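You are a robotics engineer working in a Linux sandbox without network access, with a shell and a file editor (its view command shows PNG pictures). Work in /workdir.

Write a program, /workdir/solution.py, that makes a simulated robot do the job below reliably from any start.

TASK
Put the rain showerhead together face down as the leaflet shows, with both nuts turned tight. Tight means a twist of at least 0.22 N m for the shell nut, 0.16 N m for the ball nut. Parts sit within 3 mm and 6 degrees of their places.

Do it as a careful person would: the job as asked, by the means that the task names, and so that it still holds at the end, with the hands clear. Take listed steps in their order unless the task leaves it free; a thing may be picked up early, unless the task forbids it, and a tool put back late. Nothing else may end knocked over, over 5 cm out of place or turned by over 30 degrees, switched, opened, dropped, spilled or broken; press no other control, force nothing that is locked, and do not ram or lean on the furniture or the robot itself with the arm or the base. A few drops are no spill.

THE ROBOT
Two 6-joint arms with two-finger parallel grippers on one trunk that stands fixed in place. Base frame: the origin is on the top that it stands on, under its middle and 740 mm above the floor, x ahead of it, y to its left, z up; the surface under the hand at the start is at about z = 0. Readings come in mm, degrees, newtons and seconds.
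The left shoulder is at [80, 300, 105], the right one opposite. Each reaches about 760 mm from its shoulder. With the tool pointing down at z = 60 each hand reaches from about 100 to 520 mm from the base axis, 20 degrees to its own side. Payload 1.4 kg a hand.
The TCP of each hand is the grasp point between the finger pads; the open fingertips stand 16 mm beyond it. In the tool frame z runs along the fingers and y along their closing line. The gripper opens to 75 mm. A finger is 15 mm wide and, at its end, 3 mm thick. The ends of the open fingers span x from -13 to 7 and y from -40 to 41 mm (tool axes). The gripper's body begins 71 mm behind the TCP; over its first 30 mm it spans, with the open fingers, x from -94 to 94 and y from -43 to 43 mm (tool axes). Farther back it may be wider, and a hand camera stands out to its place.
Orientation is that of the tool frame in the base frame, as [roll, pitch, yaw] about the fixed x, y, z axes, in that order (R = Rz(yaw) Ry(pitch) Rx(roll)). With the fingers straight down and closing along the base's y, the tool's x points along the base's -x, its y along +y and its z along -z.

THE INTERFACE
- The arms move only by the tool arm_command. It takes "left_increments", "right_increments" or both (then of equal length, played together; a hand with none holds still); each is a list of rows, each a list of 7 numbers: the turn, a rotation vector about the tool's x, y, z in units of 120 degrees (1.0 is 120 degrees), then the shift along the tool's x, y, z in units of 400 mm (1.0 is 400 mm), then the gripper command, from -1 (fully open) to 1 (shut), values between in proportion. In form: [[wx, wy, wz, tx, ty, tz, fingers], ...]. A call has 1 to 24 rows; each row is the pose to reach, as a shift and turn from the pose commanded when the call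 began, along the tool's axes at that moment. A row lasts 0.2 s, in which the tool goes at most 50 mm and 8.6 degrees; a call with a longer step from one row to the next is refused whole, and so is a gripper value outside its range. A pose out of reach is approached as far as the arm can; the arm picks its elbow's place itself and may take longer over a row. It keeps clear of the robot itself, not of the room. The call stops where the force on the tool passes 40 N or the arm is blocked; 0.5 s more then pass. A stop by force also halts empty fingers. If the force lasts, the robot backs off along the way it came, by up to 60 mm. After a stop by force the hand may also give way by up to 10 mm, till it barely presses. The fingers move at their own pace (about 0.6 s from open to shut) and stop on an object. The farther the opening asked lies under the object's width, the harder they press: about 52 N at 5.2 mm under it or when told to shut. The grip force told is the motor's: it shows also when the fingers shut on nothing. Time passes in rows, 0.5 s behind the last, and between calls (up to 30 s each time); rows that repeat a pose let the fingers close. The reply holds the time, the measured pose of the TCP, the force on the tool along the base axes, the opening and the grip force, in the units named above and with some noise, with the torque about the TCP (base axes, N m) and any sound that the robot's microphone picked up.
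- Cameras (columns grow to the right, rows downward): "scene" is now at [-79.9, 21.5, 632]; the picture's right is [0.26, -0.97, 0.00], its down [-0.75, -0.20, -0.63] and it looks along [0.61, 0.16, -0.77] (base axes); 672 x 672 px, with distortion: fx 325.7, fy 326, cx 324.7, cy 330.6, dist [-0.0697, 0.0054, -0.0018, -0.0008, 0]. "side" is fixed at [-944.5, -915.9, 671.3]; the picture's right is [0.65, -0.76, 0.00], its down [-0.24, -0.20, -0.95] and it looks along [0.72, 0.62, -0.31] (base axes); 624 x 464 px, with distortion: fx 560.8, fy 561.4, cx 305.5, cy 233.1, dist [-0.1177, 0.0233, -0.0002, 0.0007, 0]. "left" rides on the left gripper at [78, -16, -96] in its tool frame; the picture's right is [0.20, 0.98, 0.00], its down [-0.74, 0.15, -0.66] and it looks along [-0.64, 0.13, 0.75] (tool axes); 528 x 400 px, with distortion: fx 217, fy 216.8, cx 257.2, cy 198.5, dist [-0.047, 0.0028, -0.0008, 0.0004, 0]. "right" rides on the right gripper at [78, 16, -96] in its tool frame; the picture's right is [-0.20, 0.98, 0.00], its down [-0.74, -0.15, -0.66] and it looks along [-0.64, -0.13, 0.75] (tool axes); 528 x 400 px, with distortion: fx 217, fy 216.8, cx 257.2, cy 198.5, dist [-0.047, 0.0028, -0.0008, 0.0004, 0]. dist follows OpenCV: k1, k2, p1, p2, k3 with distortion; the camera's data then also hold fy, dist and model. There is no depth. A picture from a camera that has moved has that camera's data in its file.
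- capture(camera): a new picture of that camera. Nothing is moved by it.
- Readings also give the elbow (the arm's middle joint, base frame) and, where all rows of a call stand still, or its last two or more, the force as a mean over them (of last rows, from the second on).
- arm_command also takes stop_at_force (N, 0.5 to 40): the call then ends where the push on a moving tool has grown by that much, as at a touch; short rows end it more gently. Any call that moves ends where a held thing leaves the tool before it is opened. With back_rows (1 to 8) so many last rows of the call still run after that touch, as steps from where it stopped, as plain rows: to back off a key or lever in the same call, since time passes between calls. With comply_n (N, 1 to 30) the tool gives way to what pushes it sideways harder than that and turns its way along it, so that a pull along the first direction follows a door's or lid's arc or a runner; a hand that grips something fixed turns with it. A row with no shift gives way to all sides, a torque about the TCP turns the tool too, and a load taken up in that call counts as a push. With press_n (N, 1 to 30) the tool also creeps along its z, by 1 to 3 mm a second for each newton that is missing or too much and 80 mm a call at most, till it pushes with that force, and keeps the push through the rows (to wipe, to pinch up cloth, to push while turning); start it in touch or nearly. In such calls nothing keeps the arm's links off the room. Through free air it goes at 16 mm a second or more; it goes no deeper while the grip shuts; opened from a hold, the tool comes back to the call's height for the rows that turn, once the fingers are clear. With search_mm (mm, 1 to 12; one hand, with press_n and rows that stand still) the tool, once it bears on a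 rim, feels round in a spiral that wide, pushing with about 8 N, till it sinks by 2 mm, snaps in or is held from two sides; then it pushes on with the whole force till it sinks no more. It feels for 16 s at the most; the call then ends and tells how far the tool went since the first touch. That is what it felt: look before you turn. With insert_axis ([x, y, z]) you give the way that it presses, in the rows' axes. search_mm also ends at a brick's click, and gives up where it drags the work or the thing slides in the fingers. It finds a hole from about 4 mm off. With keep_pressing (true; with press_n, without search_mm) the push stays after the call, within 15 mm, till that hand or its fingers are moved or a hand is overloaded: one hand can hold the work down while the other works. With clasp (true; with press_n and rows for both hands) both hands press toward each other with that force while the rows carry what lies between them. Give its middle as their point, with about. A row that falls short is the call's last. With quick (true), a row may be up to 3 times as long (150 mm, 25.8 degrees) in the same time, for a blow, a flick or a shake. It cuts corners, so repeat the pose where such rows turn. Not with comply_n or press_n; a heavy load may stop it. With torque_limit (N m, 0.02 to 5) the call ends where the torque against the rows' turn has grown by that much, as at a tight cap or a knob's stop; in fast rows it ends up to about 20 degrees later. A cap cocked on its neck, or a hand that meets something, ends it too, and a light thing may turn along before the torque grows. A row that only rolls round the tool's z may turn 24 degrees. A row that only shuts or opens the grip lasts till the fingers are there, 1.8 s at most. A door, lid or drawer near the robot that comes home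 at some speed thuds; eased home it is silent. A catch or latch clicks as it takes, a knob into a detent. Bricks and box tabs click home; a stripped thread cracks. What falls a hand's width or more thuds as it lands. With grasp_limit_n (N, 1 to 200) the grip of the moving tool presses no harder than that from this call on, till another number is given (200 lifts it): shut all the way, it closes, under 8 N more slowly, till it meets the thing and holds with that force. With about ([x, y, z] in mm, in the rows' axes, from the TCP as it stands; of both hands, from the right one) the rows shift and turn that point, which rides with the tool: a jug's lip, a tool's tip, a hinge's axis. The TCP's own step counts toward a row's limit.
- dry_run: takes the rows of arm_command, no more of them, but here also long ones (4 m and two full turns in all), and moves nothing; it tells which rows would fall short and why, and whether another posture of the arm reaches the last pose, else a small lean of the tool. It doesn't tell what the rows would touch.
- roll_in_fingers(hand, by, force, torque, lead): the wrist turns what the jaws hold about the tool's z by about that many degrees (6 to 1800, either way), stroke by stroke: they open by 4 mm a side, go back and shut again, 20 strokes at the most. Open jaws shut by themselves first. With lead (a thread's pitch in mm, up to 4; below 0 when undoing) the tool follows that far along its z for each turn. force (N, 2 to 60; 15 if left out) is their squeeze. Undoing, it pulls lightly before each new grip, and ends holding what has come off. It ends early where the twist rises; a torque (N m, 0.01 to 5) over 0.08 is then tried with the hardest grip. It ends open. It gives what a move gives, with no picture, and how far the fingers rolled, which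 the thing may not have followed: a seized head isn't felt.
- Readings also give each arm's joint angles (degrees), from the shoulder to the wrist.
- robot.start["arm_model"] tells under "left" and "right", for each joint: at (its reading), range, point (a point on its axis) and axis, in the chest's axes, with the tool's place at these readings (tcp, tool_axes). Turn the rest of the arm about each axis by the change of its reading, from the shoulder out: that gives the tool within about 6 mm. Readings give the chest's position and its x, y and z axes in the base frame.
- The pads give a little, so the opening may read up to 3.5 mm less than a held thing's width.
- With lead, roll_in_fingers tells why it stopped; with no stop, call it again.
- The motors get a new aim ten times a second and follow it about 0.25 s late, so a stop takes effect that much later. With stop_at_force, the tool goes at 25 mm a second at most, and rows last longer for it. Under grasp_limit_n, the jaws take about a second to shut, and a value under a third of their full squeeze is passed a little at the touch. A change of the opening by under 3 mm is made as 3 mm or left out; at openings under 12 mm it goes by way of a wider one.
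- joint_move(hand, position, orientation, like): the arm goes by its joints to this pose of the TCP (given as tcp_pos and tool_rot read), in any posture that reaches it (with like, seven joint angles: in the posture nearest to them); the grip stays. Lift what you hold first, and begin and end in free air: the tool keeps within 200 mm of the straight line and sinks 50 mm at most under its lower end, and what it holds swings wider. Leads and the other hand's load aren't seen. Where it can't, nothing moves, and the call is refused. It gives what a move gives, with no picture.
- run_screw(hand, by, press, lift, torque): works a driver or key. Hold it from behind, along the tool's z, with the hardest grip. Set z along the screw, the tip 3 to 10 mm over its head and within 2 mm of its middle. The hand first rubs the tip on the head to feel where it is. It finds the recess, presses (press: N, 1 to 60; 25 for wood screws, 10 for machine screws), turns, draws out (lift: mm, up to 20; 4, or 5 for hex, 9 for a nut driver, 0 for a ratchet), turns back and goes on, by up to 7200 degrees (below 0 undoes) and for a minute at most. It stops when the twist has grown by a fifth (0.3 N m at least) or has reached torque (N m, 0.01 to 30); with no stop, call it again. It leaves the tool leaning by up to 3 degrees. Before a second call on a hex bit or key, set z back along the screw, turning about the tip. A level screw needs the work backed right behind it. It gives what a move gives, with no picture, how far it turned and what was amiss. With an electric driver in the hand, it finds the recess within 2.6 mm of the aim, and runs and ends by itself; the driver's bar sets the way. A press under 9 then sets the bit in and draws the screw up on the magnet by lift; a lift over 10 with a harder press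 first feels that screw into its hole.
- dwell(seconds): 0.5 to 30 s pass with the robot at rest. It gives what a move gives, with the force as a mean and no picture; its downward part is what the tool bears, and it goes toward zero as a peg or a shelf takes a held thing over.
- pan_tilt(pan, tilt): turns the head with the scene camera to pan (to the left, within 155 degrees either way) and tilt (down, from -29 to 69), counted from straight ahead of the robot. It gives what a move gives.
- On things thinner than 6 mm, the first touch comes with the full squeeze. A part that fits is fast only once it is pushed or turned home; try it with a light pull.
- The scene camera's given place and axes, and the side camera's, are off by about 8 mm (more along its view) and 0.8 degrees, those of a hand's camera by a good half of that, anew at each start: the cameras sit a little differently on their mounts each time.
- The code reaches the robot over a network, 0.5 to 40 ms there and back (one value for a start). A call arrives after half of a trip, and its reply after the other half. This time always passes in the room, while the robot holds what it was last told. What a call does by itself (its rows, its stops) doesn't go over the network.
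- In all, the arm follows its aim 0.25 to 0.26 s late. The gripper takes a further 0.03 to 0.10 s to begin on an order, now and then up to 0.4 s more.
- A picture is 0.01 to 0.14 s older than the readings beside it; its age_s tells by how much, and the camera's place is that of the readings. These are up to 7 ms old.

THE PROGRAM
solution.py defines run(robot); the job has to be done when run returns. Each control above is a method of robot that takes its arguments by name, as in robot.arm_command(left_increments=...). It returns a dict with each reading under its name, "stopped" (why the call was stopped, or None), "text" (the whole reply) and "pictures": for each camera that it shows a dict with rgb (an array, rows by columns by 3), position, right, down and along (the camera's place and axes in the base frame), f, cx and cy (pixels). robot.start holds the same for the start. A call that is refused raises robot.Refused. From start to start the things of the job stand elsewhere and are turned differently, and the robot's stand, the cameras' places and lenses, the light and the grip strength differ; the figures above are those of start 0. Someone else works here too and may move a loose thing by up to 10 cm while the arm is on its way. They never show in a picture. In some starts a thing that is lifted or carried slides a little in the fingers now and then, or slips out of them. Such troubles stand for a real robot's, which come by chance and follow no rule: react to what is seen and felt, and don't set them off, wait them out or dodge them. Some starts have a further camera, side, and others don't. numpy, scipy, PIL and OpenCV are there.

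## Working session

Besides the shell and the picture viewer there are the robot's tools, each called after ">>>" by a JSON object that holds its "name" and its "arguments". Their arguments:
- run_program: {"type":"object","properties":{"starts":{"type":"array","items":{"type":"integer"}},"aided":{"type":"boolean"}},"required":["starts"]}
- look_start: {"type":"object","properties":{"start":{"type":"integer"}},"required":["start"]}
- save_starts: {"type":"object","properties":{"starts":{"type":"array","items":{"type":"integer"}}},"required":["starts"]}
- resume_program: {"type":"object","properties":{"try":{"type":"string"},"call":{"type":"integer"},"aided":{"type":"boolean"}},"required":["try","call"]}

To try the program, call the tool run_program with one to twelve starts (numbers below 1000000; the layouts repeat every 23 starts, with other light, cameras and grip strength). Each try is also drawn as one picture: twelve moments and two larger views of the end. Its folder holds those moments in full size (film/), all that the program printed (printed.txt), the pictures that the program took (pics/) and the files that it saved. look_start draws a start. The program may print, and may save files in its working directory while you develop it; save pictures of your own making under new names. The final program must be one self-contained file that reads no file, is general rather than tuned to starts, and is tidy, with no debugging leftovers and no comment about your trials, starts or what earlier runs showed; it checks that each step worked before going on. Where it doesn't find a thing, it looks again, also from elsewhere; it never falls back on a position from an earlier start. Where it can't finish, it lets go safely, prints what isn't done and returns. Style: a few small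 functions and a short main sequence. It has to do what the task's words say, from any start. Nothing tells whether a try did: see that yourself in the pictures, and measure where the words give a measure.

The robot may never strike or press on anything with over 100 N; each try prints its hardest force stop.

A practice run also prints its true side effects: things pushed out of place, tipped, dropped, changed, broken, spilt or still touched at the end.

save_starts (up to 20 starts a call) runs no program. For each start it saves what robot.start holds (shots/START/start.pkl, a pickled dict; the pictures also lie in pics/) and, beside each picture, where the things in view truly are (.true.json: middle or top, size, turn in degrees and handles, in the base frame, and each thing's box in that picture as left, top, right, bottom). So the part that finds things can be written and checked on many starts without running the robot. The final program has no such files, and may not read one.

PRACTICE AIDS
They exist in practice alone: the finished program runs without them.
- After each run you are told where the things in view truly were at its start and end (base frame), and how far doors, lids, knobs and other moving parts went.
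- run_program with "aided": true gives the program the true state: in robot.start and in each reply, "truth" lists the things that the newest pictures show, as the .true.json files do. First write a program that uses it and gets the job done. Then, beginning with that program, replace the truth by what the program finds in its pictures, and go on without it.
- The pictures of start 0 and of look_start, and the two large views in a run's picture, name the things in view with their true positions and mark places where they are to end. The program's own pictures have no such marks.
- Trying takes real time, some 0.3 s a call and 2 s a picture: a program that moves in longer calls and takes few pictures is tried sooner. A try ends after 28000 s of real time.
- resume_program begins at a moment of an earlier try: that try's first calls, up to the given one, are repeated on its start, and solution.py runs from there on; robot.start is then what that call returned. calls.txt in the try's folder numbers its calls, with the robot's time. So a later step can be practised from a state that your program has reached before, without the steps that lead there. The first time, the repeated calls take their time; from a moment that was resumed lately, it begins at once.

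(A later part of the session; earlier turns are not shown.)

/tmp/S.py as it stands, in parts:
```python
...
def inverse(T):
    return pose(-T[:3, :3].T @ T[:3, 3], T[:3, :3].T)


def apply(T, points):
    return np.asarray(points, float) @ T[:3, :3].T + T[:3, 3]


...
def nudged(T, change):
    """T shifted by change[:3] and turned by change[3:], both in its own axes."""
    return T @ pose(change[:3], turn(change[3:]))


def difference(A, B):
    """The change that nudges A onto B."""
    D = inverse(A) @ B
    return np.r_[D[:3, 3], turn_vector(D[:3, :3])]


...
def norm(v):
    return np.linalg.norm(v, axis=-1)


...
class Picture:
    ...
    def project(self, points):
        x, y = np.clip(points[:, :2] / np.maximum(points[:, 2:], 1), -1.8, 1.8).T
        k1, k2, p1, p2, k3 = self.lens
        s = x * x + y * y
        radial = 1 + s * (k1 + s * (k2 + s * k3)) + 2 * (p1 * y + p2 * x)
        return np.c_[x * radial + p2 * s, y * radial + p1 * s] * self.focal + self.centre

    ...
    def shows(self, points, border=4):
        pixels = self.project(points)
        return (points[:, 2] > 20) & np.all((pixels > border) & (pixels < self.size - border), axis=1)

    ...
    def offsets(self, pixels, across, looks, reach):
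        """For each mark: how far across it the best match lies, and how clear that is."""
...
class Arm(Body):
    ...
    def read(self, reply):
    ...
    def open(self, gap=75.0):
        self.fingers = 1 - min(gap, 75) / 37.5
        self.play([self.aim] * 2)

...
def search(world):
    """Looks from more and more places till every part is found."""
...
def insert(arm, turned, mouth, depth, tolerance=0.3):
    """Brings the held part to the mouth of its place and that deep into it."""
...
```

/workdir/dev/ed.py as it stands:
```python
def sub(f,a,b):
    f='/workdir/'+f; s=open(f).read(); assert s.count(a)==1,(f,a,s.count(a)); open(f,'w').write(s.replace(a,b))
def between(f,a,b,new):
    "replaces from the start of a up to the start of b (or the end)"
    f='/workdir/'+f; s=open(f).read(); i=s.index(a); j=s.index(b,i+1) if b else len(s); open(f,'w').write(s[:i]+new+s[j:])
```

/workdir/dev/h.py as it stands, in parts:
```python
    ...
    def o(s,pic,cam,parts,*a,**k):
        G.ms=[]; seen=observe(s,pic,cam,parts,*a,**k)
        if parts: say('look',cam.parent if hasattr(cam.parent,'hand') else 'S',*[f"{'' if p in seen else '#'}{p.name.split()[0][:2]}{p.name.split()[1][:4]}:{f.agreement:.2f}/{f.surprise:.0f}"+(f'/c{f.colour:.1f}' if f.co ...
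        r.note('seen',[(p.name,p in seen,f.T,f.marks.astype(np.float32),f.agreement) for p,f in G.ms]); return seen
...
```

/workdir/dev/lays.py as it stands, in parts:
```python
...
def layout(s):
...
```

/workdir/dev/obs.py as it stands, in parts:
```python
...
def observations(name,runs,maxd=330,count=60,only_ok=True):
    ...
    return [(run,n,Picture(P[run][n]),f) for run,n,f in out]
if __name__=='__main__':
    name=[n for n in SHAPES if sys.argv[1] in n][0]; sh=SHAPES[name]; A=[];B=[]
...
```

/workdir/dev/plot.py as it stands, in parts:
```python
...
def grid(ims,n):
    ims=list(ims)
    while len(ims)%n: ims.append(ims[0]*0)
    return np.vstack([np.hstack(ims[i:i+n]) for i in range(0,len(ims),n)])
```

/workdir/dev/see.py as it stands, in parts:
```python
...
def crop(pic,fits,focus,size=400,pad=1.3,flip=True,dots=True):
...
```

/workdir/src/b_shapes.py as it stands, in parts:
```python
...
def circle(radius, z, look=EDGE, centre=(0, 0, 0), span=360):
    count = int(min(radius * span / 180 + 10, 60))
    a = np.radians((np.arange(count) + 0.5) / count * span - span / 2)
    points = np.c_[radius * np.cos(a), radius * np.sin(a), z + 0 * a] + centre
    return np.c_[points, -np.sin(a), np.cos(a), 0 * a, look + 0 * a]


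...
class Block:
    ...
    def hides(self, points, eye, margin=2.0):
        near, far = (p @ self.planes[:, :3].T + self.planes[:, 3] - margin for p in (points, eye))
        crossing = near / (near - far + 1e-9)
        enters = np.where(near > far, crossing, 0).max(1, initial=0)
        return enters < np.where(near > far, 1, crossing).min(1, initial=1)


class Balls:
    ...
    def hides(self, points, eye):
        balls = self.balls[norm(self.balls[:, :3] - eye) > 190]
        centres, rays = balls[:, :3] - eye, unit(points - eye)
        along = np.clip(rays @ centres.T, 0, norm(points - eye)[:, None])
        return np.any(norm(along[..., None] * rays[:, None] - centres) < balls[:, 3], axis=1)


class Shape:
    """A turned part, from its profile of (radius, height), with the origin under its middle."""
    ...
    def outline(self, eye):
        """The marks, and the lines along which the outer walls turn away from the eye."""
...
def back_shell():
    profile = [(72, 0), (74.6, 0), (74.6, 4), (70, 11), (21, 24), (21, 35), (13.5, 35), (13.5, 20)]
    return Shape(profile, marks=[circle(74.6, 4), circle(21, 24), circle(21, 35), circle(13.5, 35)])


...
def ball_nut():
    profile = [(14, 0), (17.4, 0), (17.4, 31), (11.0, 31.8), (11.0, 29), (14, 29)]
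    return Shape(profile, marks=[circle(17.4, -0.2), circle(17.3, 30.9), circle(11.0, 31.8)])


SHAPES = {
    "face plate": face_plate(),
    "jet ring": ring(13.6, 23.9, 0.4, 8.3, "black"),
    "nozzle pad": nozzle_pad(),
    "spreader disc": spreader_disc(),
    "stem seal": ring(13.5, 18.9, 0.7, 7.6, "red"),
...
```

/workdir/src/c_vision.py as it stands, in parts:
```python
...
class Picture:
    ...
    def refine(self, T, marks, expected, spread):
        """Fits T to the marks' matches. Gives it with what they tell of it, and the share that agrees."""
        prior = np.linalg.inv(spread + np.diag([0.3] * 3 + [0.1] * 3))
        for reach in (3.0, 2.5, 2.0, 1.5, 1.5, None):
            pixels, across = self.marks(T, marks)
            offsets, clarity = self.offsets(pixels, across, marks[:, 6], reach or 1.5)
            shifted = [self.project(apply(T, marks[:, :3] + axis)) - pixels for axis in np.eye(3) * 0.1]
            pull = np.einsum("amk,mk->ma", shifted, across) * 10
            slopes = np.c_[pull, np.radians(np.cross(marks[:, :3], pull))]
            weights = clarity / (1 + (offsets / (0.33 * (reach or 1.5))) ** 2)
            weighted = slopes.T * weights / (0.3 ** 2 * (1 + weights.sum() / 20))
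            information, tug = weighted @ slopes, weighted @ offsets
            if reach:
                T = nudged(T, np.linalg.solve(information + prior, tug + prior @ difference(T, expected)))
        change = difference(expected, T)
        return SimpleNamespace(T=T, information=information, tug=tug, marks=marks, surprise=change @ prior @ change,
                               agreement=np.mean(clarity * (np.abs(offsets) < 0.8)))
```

View /workdir/m1.png

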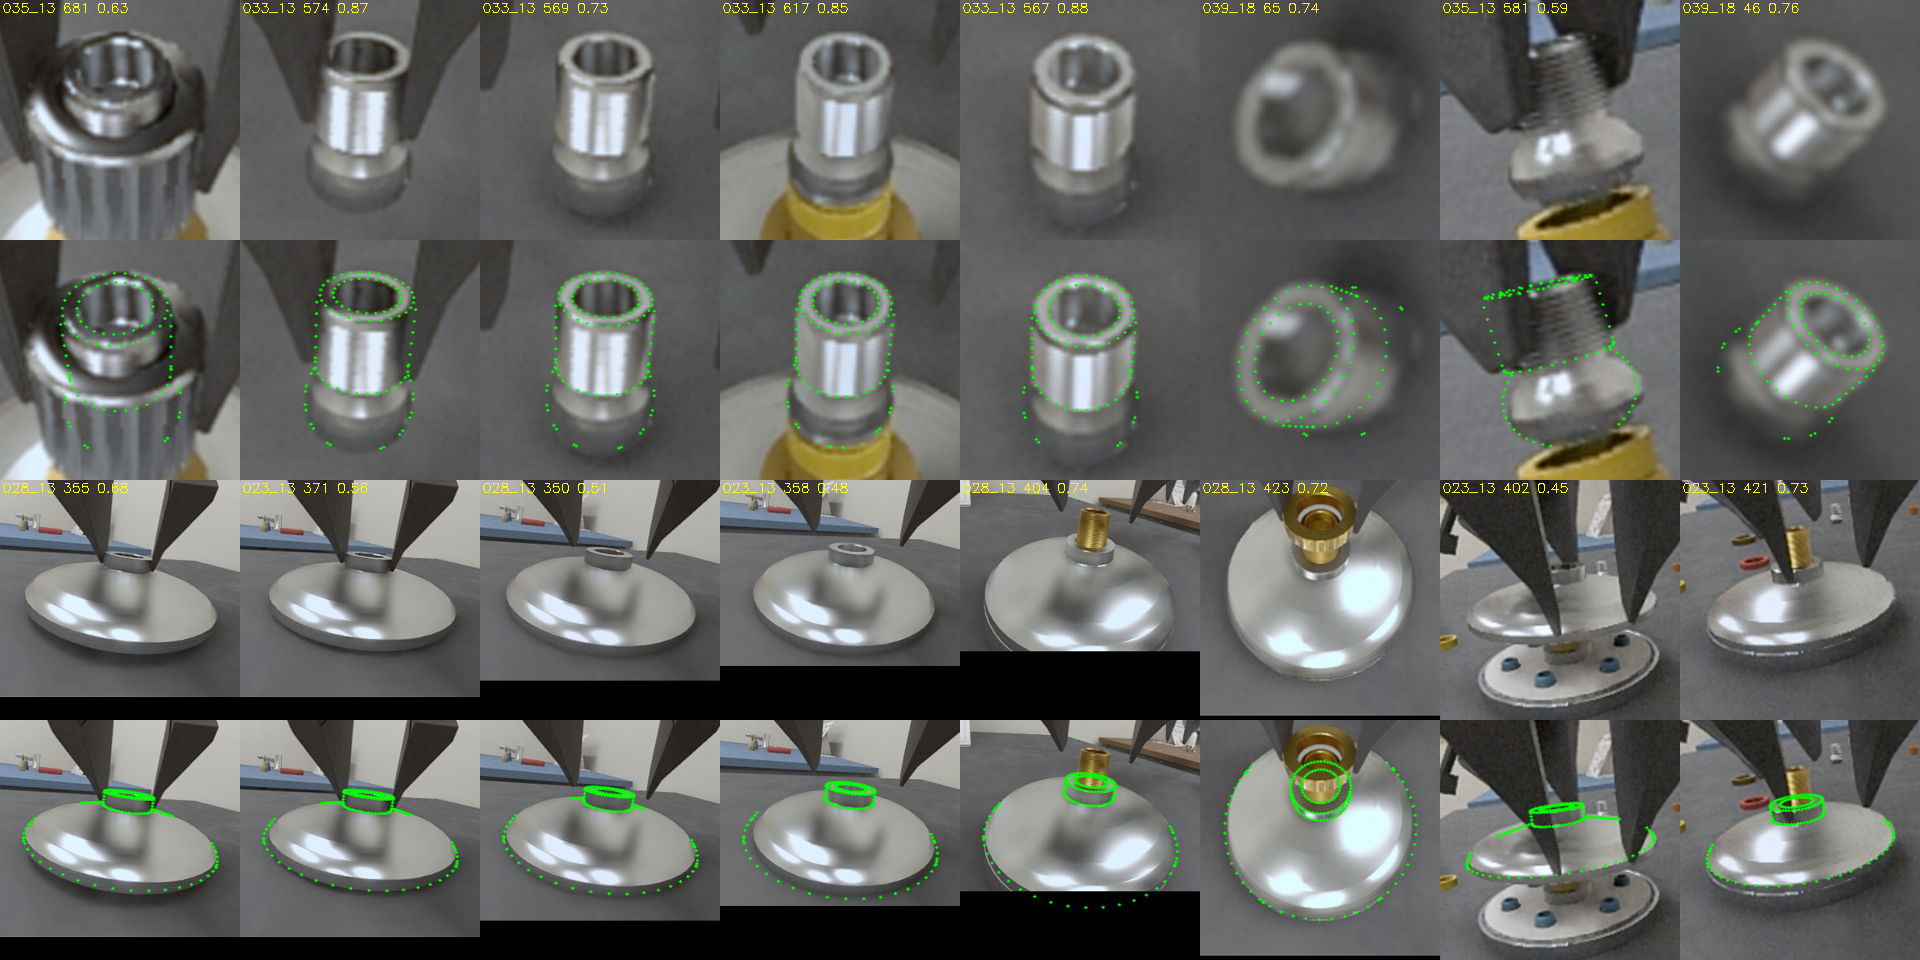

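```bash
cd /workdir && python - <<'E'
import sys; sys.path.insert(0,'dev')
from ed import *
between('src/b_shapes.py','def back_shell():','def ball_nut():','''def back_shell():
    profile = [(72, 0), (74.6, 0), (74.6, 6.0), (50, 15.0), (21, 24.0), (21, 34), (13.5, 34), (13.5, 20)]
    return Shape(profile, marks=[circle(74.6, 6.0), circle(21, 24.0), circle(20.8, 34), circle(13.6, 34)])


def ball_joint():
    profile = [(0, 0.1), (7.1, 0.1), (12.2, 8.0), (12.2, 12.0), (8.5, 19.0), (8.5, 20.8), (10.3, 20.8), (10.3, 38),
               (7.0, 38.6), (7.0, 30), (0, 30)]
    marks = [circle(r, z) for r, z in [(7.1, 0.1), (12.2, 12.0), (10.3, 20.8), (9.7, 38.6), (7.0, 38.6)]]
    return Shape(profile, marks=marks)


''')
from lays import layout
print({t['name']:(t['size'],t['foot_top_z']) for t in layout(0)})
E
cat > dev/geo.py <<'E'
"usage: geo.py w|n NAME runs.. : fits the float literals of one shape's source to the stored matches"
from obs import *
import re
SRC='/workdir/src/b_shapes.py'
def span(src,name):
    m=re.search(rf'    "{name}": (.*),\n', src); f=re.fullmatch(r'(\w+)\(\)',m.group(1))
    if f:
        m=re.search(rf'def {f.group(1)}\(\):\n(?:    .*\n)+',src); return m.span(),lambda t:(exec(t,g:=dict(vars(S))),g[f.group(1)]())[1]
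    return m.span(1),lambda t:eval(t,vars(S))
def fit(name,obs,write,sig=(.7,.5)):
    src=open(SRC).read(); (a,b),ev=span(src,name); text=src[a:b]
    lits=sorted(set(re.findall(r'\d+\.\d+',text)),key=text.index); x0=np.array(lits,float); x=x0.copy()
    sub=lambda v:re.sub(r'\d+\.\d+',lambda m:v[lits.index(m.group(0))],text)
    make=lambda x:ev(sub([repr(float(v)) for v in x]))
    Ts=[o[3][2] for o in obs]; n=len(x)
    for it,reach in enumerate((4,4,3,3,2.5,2,2,1.5,1.5)):
        Sh=make(x); D=[make(x+d*1e-4) for d in np.eye(n)]; A=np.eye(n)/1.5**2; g=(x0-x)/1.5**2; ag=[]; rs=[]; ims=[]
        for i,(_,_,pic,f) in enumerate(obs):
            T=Ts[i]; eye=inverse(T)[:3,3]; M=Sh.outline(eye); Ms=[d.outline(eye) for d in D]
            if any(len(k)!=len(M) for k in Ms): continue
            keep=(norm(M[:,None,:3]-f[3][None,:,:3]).min(1)<7)&~Sh.hides(M[:,:3],eye)&pic.shows(apply(T,M[:,:3])); M=M[keep]
            if len(M)<10: continue
            px,ac=pic.marks(T,M); off,cl=pic.offsets(px,ac,M[:,6],reach)
            pull=np.einsum('amk,mk->ma',[pic.project(apply(T,M[:,:3]+e))-px for e in np.eye(3)*.1],ac)*10
            J=np.c_[pull,np.radians(np.cross(M[:,:3],pull)),np.array([((k[keep,:3]-M[:,:3])*pull).sum(1)*1e4 for k in Ms]).T]
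            w=cl/(1+(off/(.33*reach))**2); W=J.T*w/(.3**2*(1+w.sum()/40)); N=W@J; t=W@off
            pr=np.diag(1/np.repeat(sig,3)**2); N[:6,:6]+=pr; t[:6]+=pr@difference(T,f[2])
            K=np.linalg.inv(N[:6,:6]); A+=N[6:,6:]-N[6:,:6]@K@N[:6,6:]; g+=t[6:]-N[6:,:6]@K@t[:6]
            rs.append((i,K,t[:6],N[:6,6:])); ag.append(np.mean(cl*(np.abs(off)<.8))); ims.append((pic,[(0,1,T,M)]))
        dx=np.linalg.solve(A,g); x+=dx
        for i,K,t,B in rs: Ts[i]=nudged(Ts[i],K@(t-B@dx))
        if it==0: a0=np.mean(ag)
    print(name,len(obs),f'{a0:.2f}->{np.mean(ag):.2f}',' '.join(f'{l}>{v:.2f}'+(f'(±{s:.1f})' if s>.15 else '') for l,v,s in zip(lits,x,np.sqrt(np.diag(np.linalg.inv(A))))),'dz',np.round(np.mean([difference(o[3][2],T)[2] for o,T in zip(obs,Ts)]),2))
    cv2.imwrite('/workdir/m1.png',grid([see.crop(ims[i][0],ims[i][1],ims[i][1],320,1.1) for i in np.linspace(0,len(ims)-1,6).astype(int)],6))
    if write:
        v=[]
        for k in x:
            k=round(k,1)
            while f'{k:.1f}' in v: k+=.1
            v.append(f'{k:.1f}')
        open(SRC,'w').write(src[:a]+sub(v)+src[b:])
if __name__=='__main__':
    name=[n for n in SHAPES if sys.argv[2] in n][0]; o=observations(name,sys.argv[3:])
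    if 'joint' in name: o=[k for k in o if not('035' in k[0] and k[1]>660)]
    fit(name,o,sys.argv[1]=='w',eval(os.environ.get('SIG','(.7,.5)')))
E
SIG="(1.5,1.5)" python dev/geo.py w back 023 028 033 039; cp m1.png /tmp/a.png;  python dev/geo.py w joint 033 035 039;python -c "
import cv2,numpy as np
a,b=cv2.imread('/tmp/a.png'),cv2.imread('/workdir/m1.png'); cv2.imwrite('/workdir/m1.png',np.vstack([a,b]))"
```

```text
{'face plate': ([150.0, 150.0, 76.0], [0.0, 76.0]), 'nozzle pad': ([43.0, 67.0, 20.0], [0.0, 20.0]), 'jet ring': ([48.0, 48.0, 9.0], [0.0, 9.0]), 'spreader disc': ([138.0, 138.0, 14.0], [0.0, 14.0]), 'stem seal': ([38.0, 38.0, 8.0], [0.0, 8.0]), 'back shell': ([150.0, 150.0, 35.0], [0.0, 35.0]), 'flow limiter': ([18.0, 18.0, 12.0], [0.0, 12.0]), 'ball seat': ([26.0, 26.0, 10.0], [0.0, 10.0]), 'ball joint': ([25.0, 25.0, 39.0], [0.0, 39.0]), 'inlet strainer': ([19.0, 19.0, 16.0], [0.0, 16.0]), 'shell nut': ([42.0, 42.0, 11.0], [0.0, 11.0])}
back shell 20 0.44->0.74 74.6>74.85 6.0>4.01 15.0>15.71(±0.2) 24.0>23.44 13.5>13.50(±1.5) 20.8>20.80 13.6>13.35 dz 0.12
ball joint 24 0.54->0.74 0.1>-0.97(±0.3) 7.1>7.05(±0.2) 12.2>10.62 8.0>3.30(±0.3) 12.0>13.12(±0.2) 8.5>7.96(±0.2) 19.0>17.62(±0.5) 20.8>20.39(±0.2) 10.3>10.24 7.0>7.01 38.6>38.46(±0.2) 9.7>9.65 dz -0.05
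```

View /workdir/m1.png

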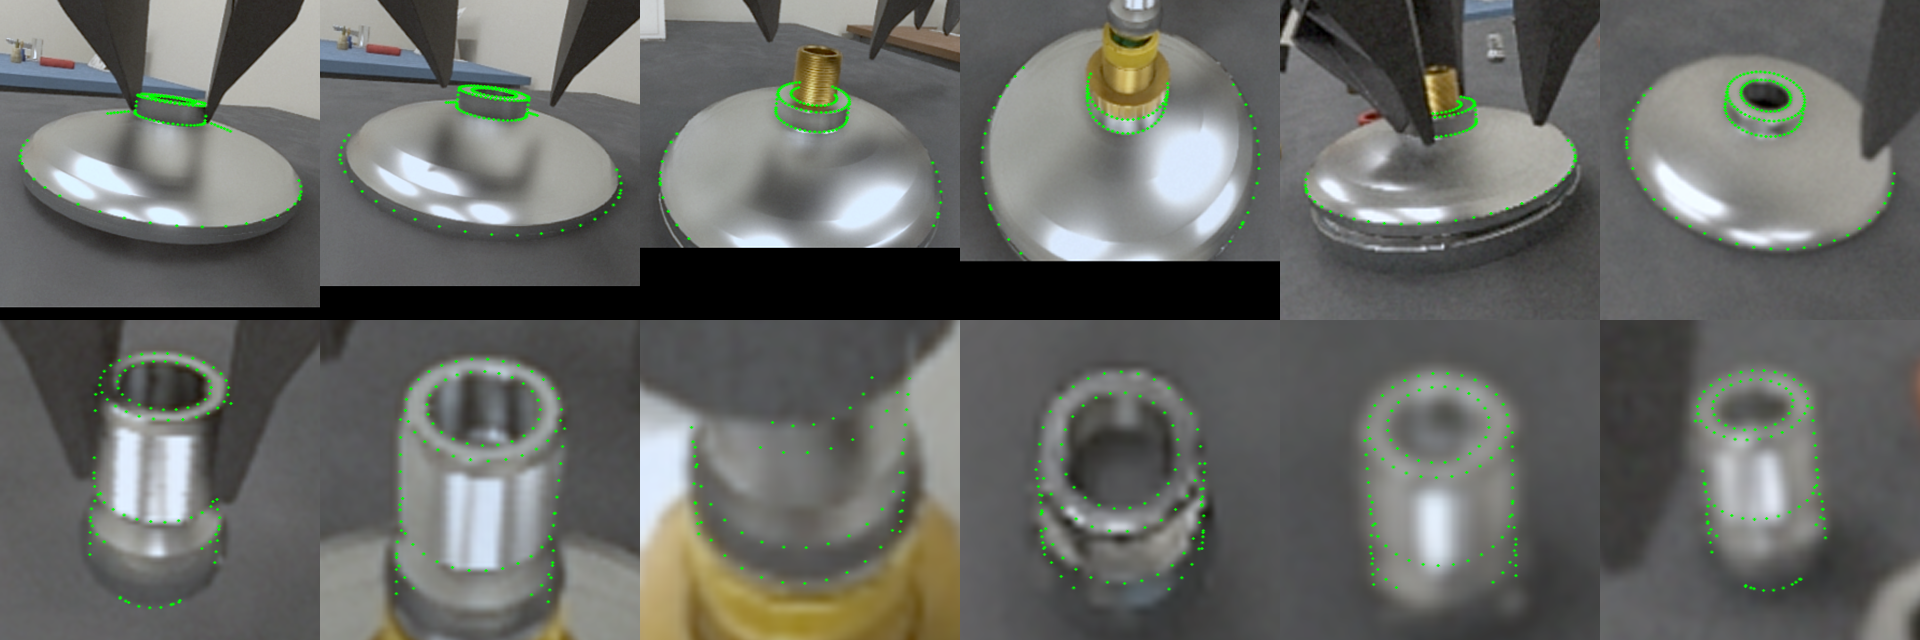

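```bash
cd /workdir && python - <<'E'
import sys; sys.path.insert(0,'dev')
from ed import *
between('src/b_shapes.py','def back_shell():','def ball_nut():','''def back_shell():
    profile = [(72, 0), (74.8, 0), (74.8, 4.5), (50, 15.5), (21, 23.4), (21, 34.1), (13.4, 34.1), (13.4, 20)]
    return Shape(profile, marks=[circle(74.8, 4.5), circle(21, 23.4), circle(20.8, 34.1), circle(13.4, 34.1)])


def ball_joint():
    profile = [(0, 0), (7.1, 0), (11.2, 4), (12.4, 8), (10.6, 13.1), (8.0, 18), (8.0, 20.4), (10.2, 20.4), (10.2, 38),
               (7.0, 38.5), (7.0, 30), (0, 30)]
    marks = [circle(r, z) for r, z in [(7.1, 0), (10.6, 13.1), (10.2, 20.4), (9.7, 38.5), (7.0, 38.5)]]
    return Shape(profile, marks=marks)


''')
sub('dev/geo.py',"keep=(norm(M[:,None,:3]-f[3][None,:,:3]).min(1)<7)","keep=(norm(M[:,None,:3]-f[3][None,:,:3]).min(1)<float(os.environ.get('NEAR',4)))")
E
NEAR=100 SIG="(2,1)" python dev/geo.py w back 023 028 033 039; cp m1.png /tmp/a.png; NEAR=7 python dev/geo.py w joint 033 035 039;python -c "
import cv2,numpy as np
a,b=cv2.imread('/tmp/a.png'),cv2.imread('/workdir/m1.png'); cv2.imwrite('/workdir/m1.png',np.vstack([a,b]))"
```

```text
back shell 20 0.40->0.66 74.8>75.26 4.5>4.00(±0.4) 15.5>21.28(±0.4) 23.4>23.46(±0.4) 34.1>33.79(±0.4) 13.4>13.24 20.8>20.58 dz 0.47
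ball joint 24 0.62->0.75 7.1>6.52(±0.3) 11.2>12.00(±0.2) 12.4>10.49 10.6>10.68 13.1>13.43(±0.2) 8.0>8.01(±0.2) 20.4>20.68 10.2>10.23 7.0>6.98 38.5>38.66 9.7>9.65 dz -0.06
```

View /workdir/m1.png

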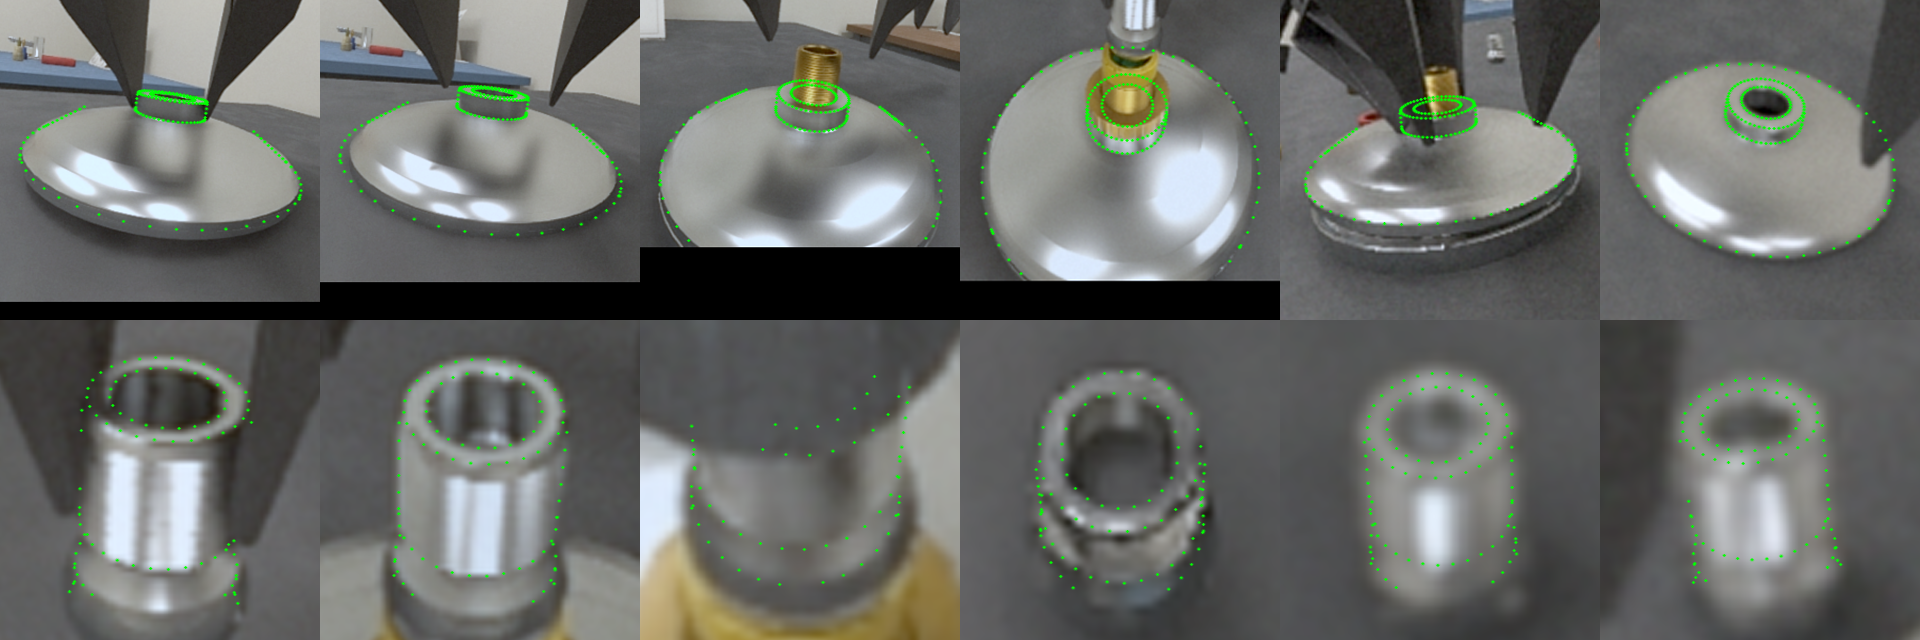

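```bash
cd /workdir && python - <<'E'
import sys; sys.path.insert(0,'dev')
from ed import *
between('src/b_shapes.py','def back_shell():','def ball_nut():','''def back_shell():
    dome = [(r, 23.5 - 4.5 * (r - 21) / 54 - 14.0 * ((r - 21) / 54) ** 2) for r in range(75, 20, -3)]
    profile = [(72, 0), (75, 0), *dome, (21, 34), (13.3, 34), (13.3, 20)]
    return Shape(profile, marks=[circle(74.5, 5.0), circle(21, 23.5), circle(20.7, 34), circle(13.3, 34)])


def ball_joint():
    ball = [(12.3 * np.sin(a), 8.3 - 12.3 * np.cos(a)) for a in np.radians(np.arange(48, 141, 13))]
    profile = [(0, 0), *ball, (8, 20.6), (10.2, 20.6), (10.2, 38), (7.0, 38.6), (7.0, 30), (0, 30)]
    return Shape(profile, marks=[circle(10.2, 20.6), circle(9.7, 38.6), circle(7.0, 38.6)])


''')
E
NEAR=100 SIG="(4,1)" python dev/geo.py w back 023 028 033 039; cp m1.png /tmp/a.png; python dev/obs.py joint 033 035 ;python -c "
import cv2,numpy as np
a,b=cv2.imread('/tmp/a.png'),cv2.imread('/workdir/m1.png'); cv2.imwrite('/workdir/m1.png',np.vstack([a,b[240:]]))"
```

```text
back shell 20 0.40->0.69 23.5>23.35 4.5>-0.76(±0.3) 14.0>17.17(±0.4) 13.3>13.46 74.5>75.67 5.0>2.79 20.7>20.83 dz -0.14
```

View /workdir/m1.png

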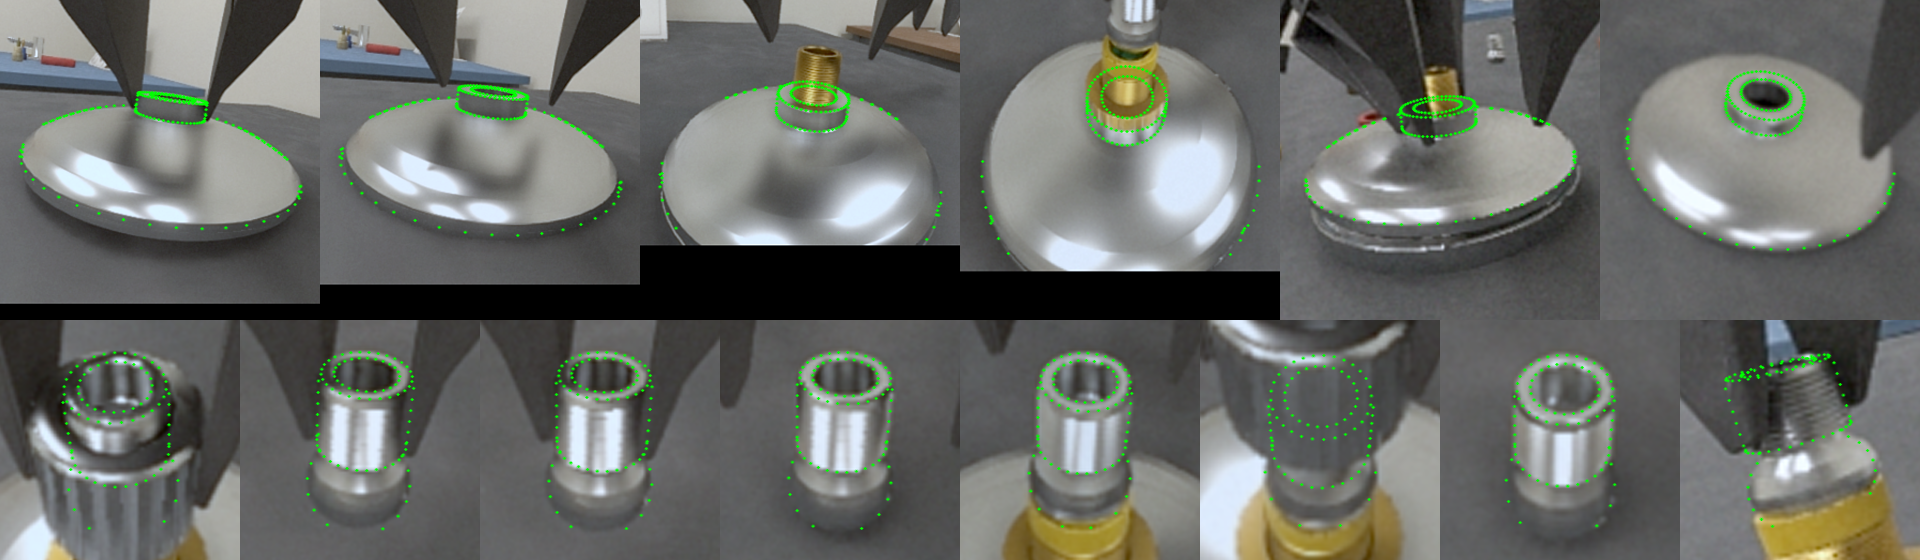

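```bash
cd /workdir && python - <<'E'
import sys; sys.path.insert(0,'dev')
from ed import *
between('src/b_shapes.py','def back_shell():','def ball_joint():','''def back_shell():
    dome = [(21 + (73.0 - 21) * k, 23.4 - (23.4 - 7.5) * k ** 2.1) for k in np.linspace(1, 0, 19)]
    profile = [(72, 0), (75, 0), (75, 3), *dome, (21, 34.0), (13.4, 34.0), (13.4, 20)]
    return Shape(profile, marks=[circle(73.0, 7.5), circle(21, 23.4), circle(20.8, 34.0), circle(13.4, 34.0)])


''')
sub('dev/geo.py',"    if 'joint' in name","    if 'back' in name: o=[k for k in observations(name,sys.argv[3:],450) if not('023' in k[0] and k[1]>405 or '028' in k[0] and k[1]>395)]\n    if 'joint' in name")
E
NEAR=100 SIG="(4,.7)" python dev/geo.py w back 023 028 039
```

```text
back shell 22 0.47->0.78 73.0>75.33 23.4>23.03(±0.5) 7.5>4.68(±0.5) 2.1>2.62 34.0>33.85(±0.5) 13.4>13.34 20.8>21.05 dz -0.45
```

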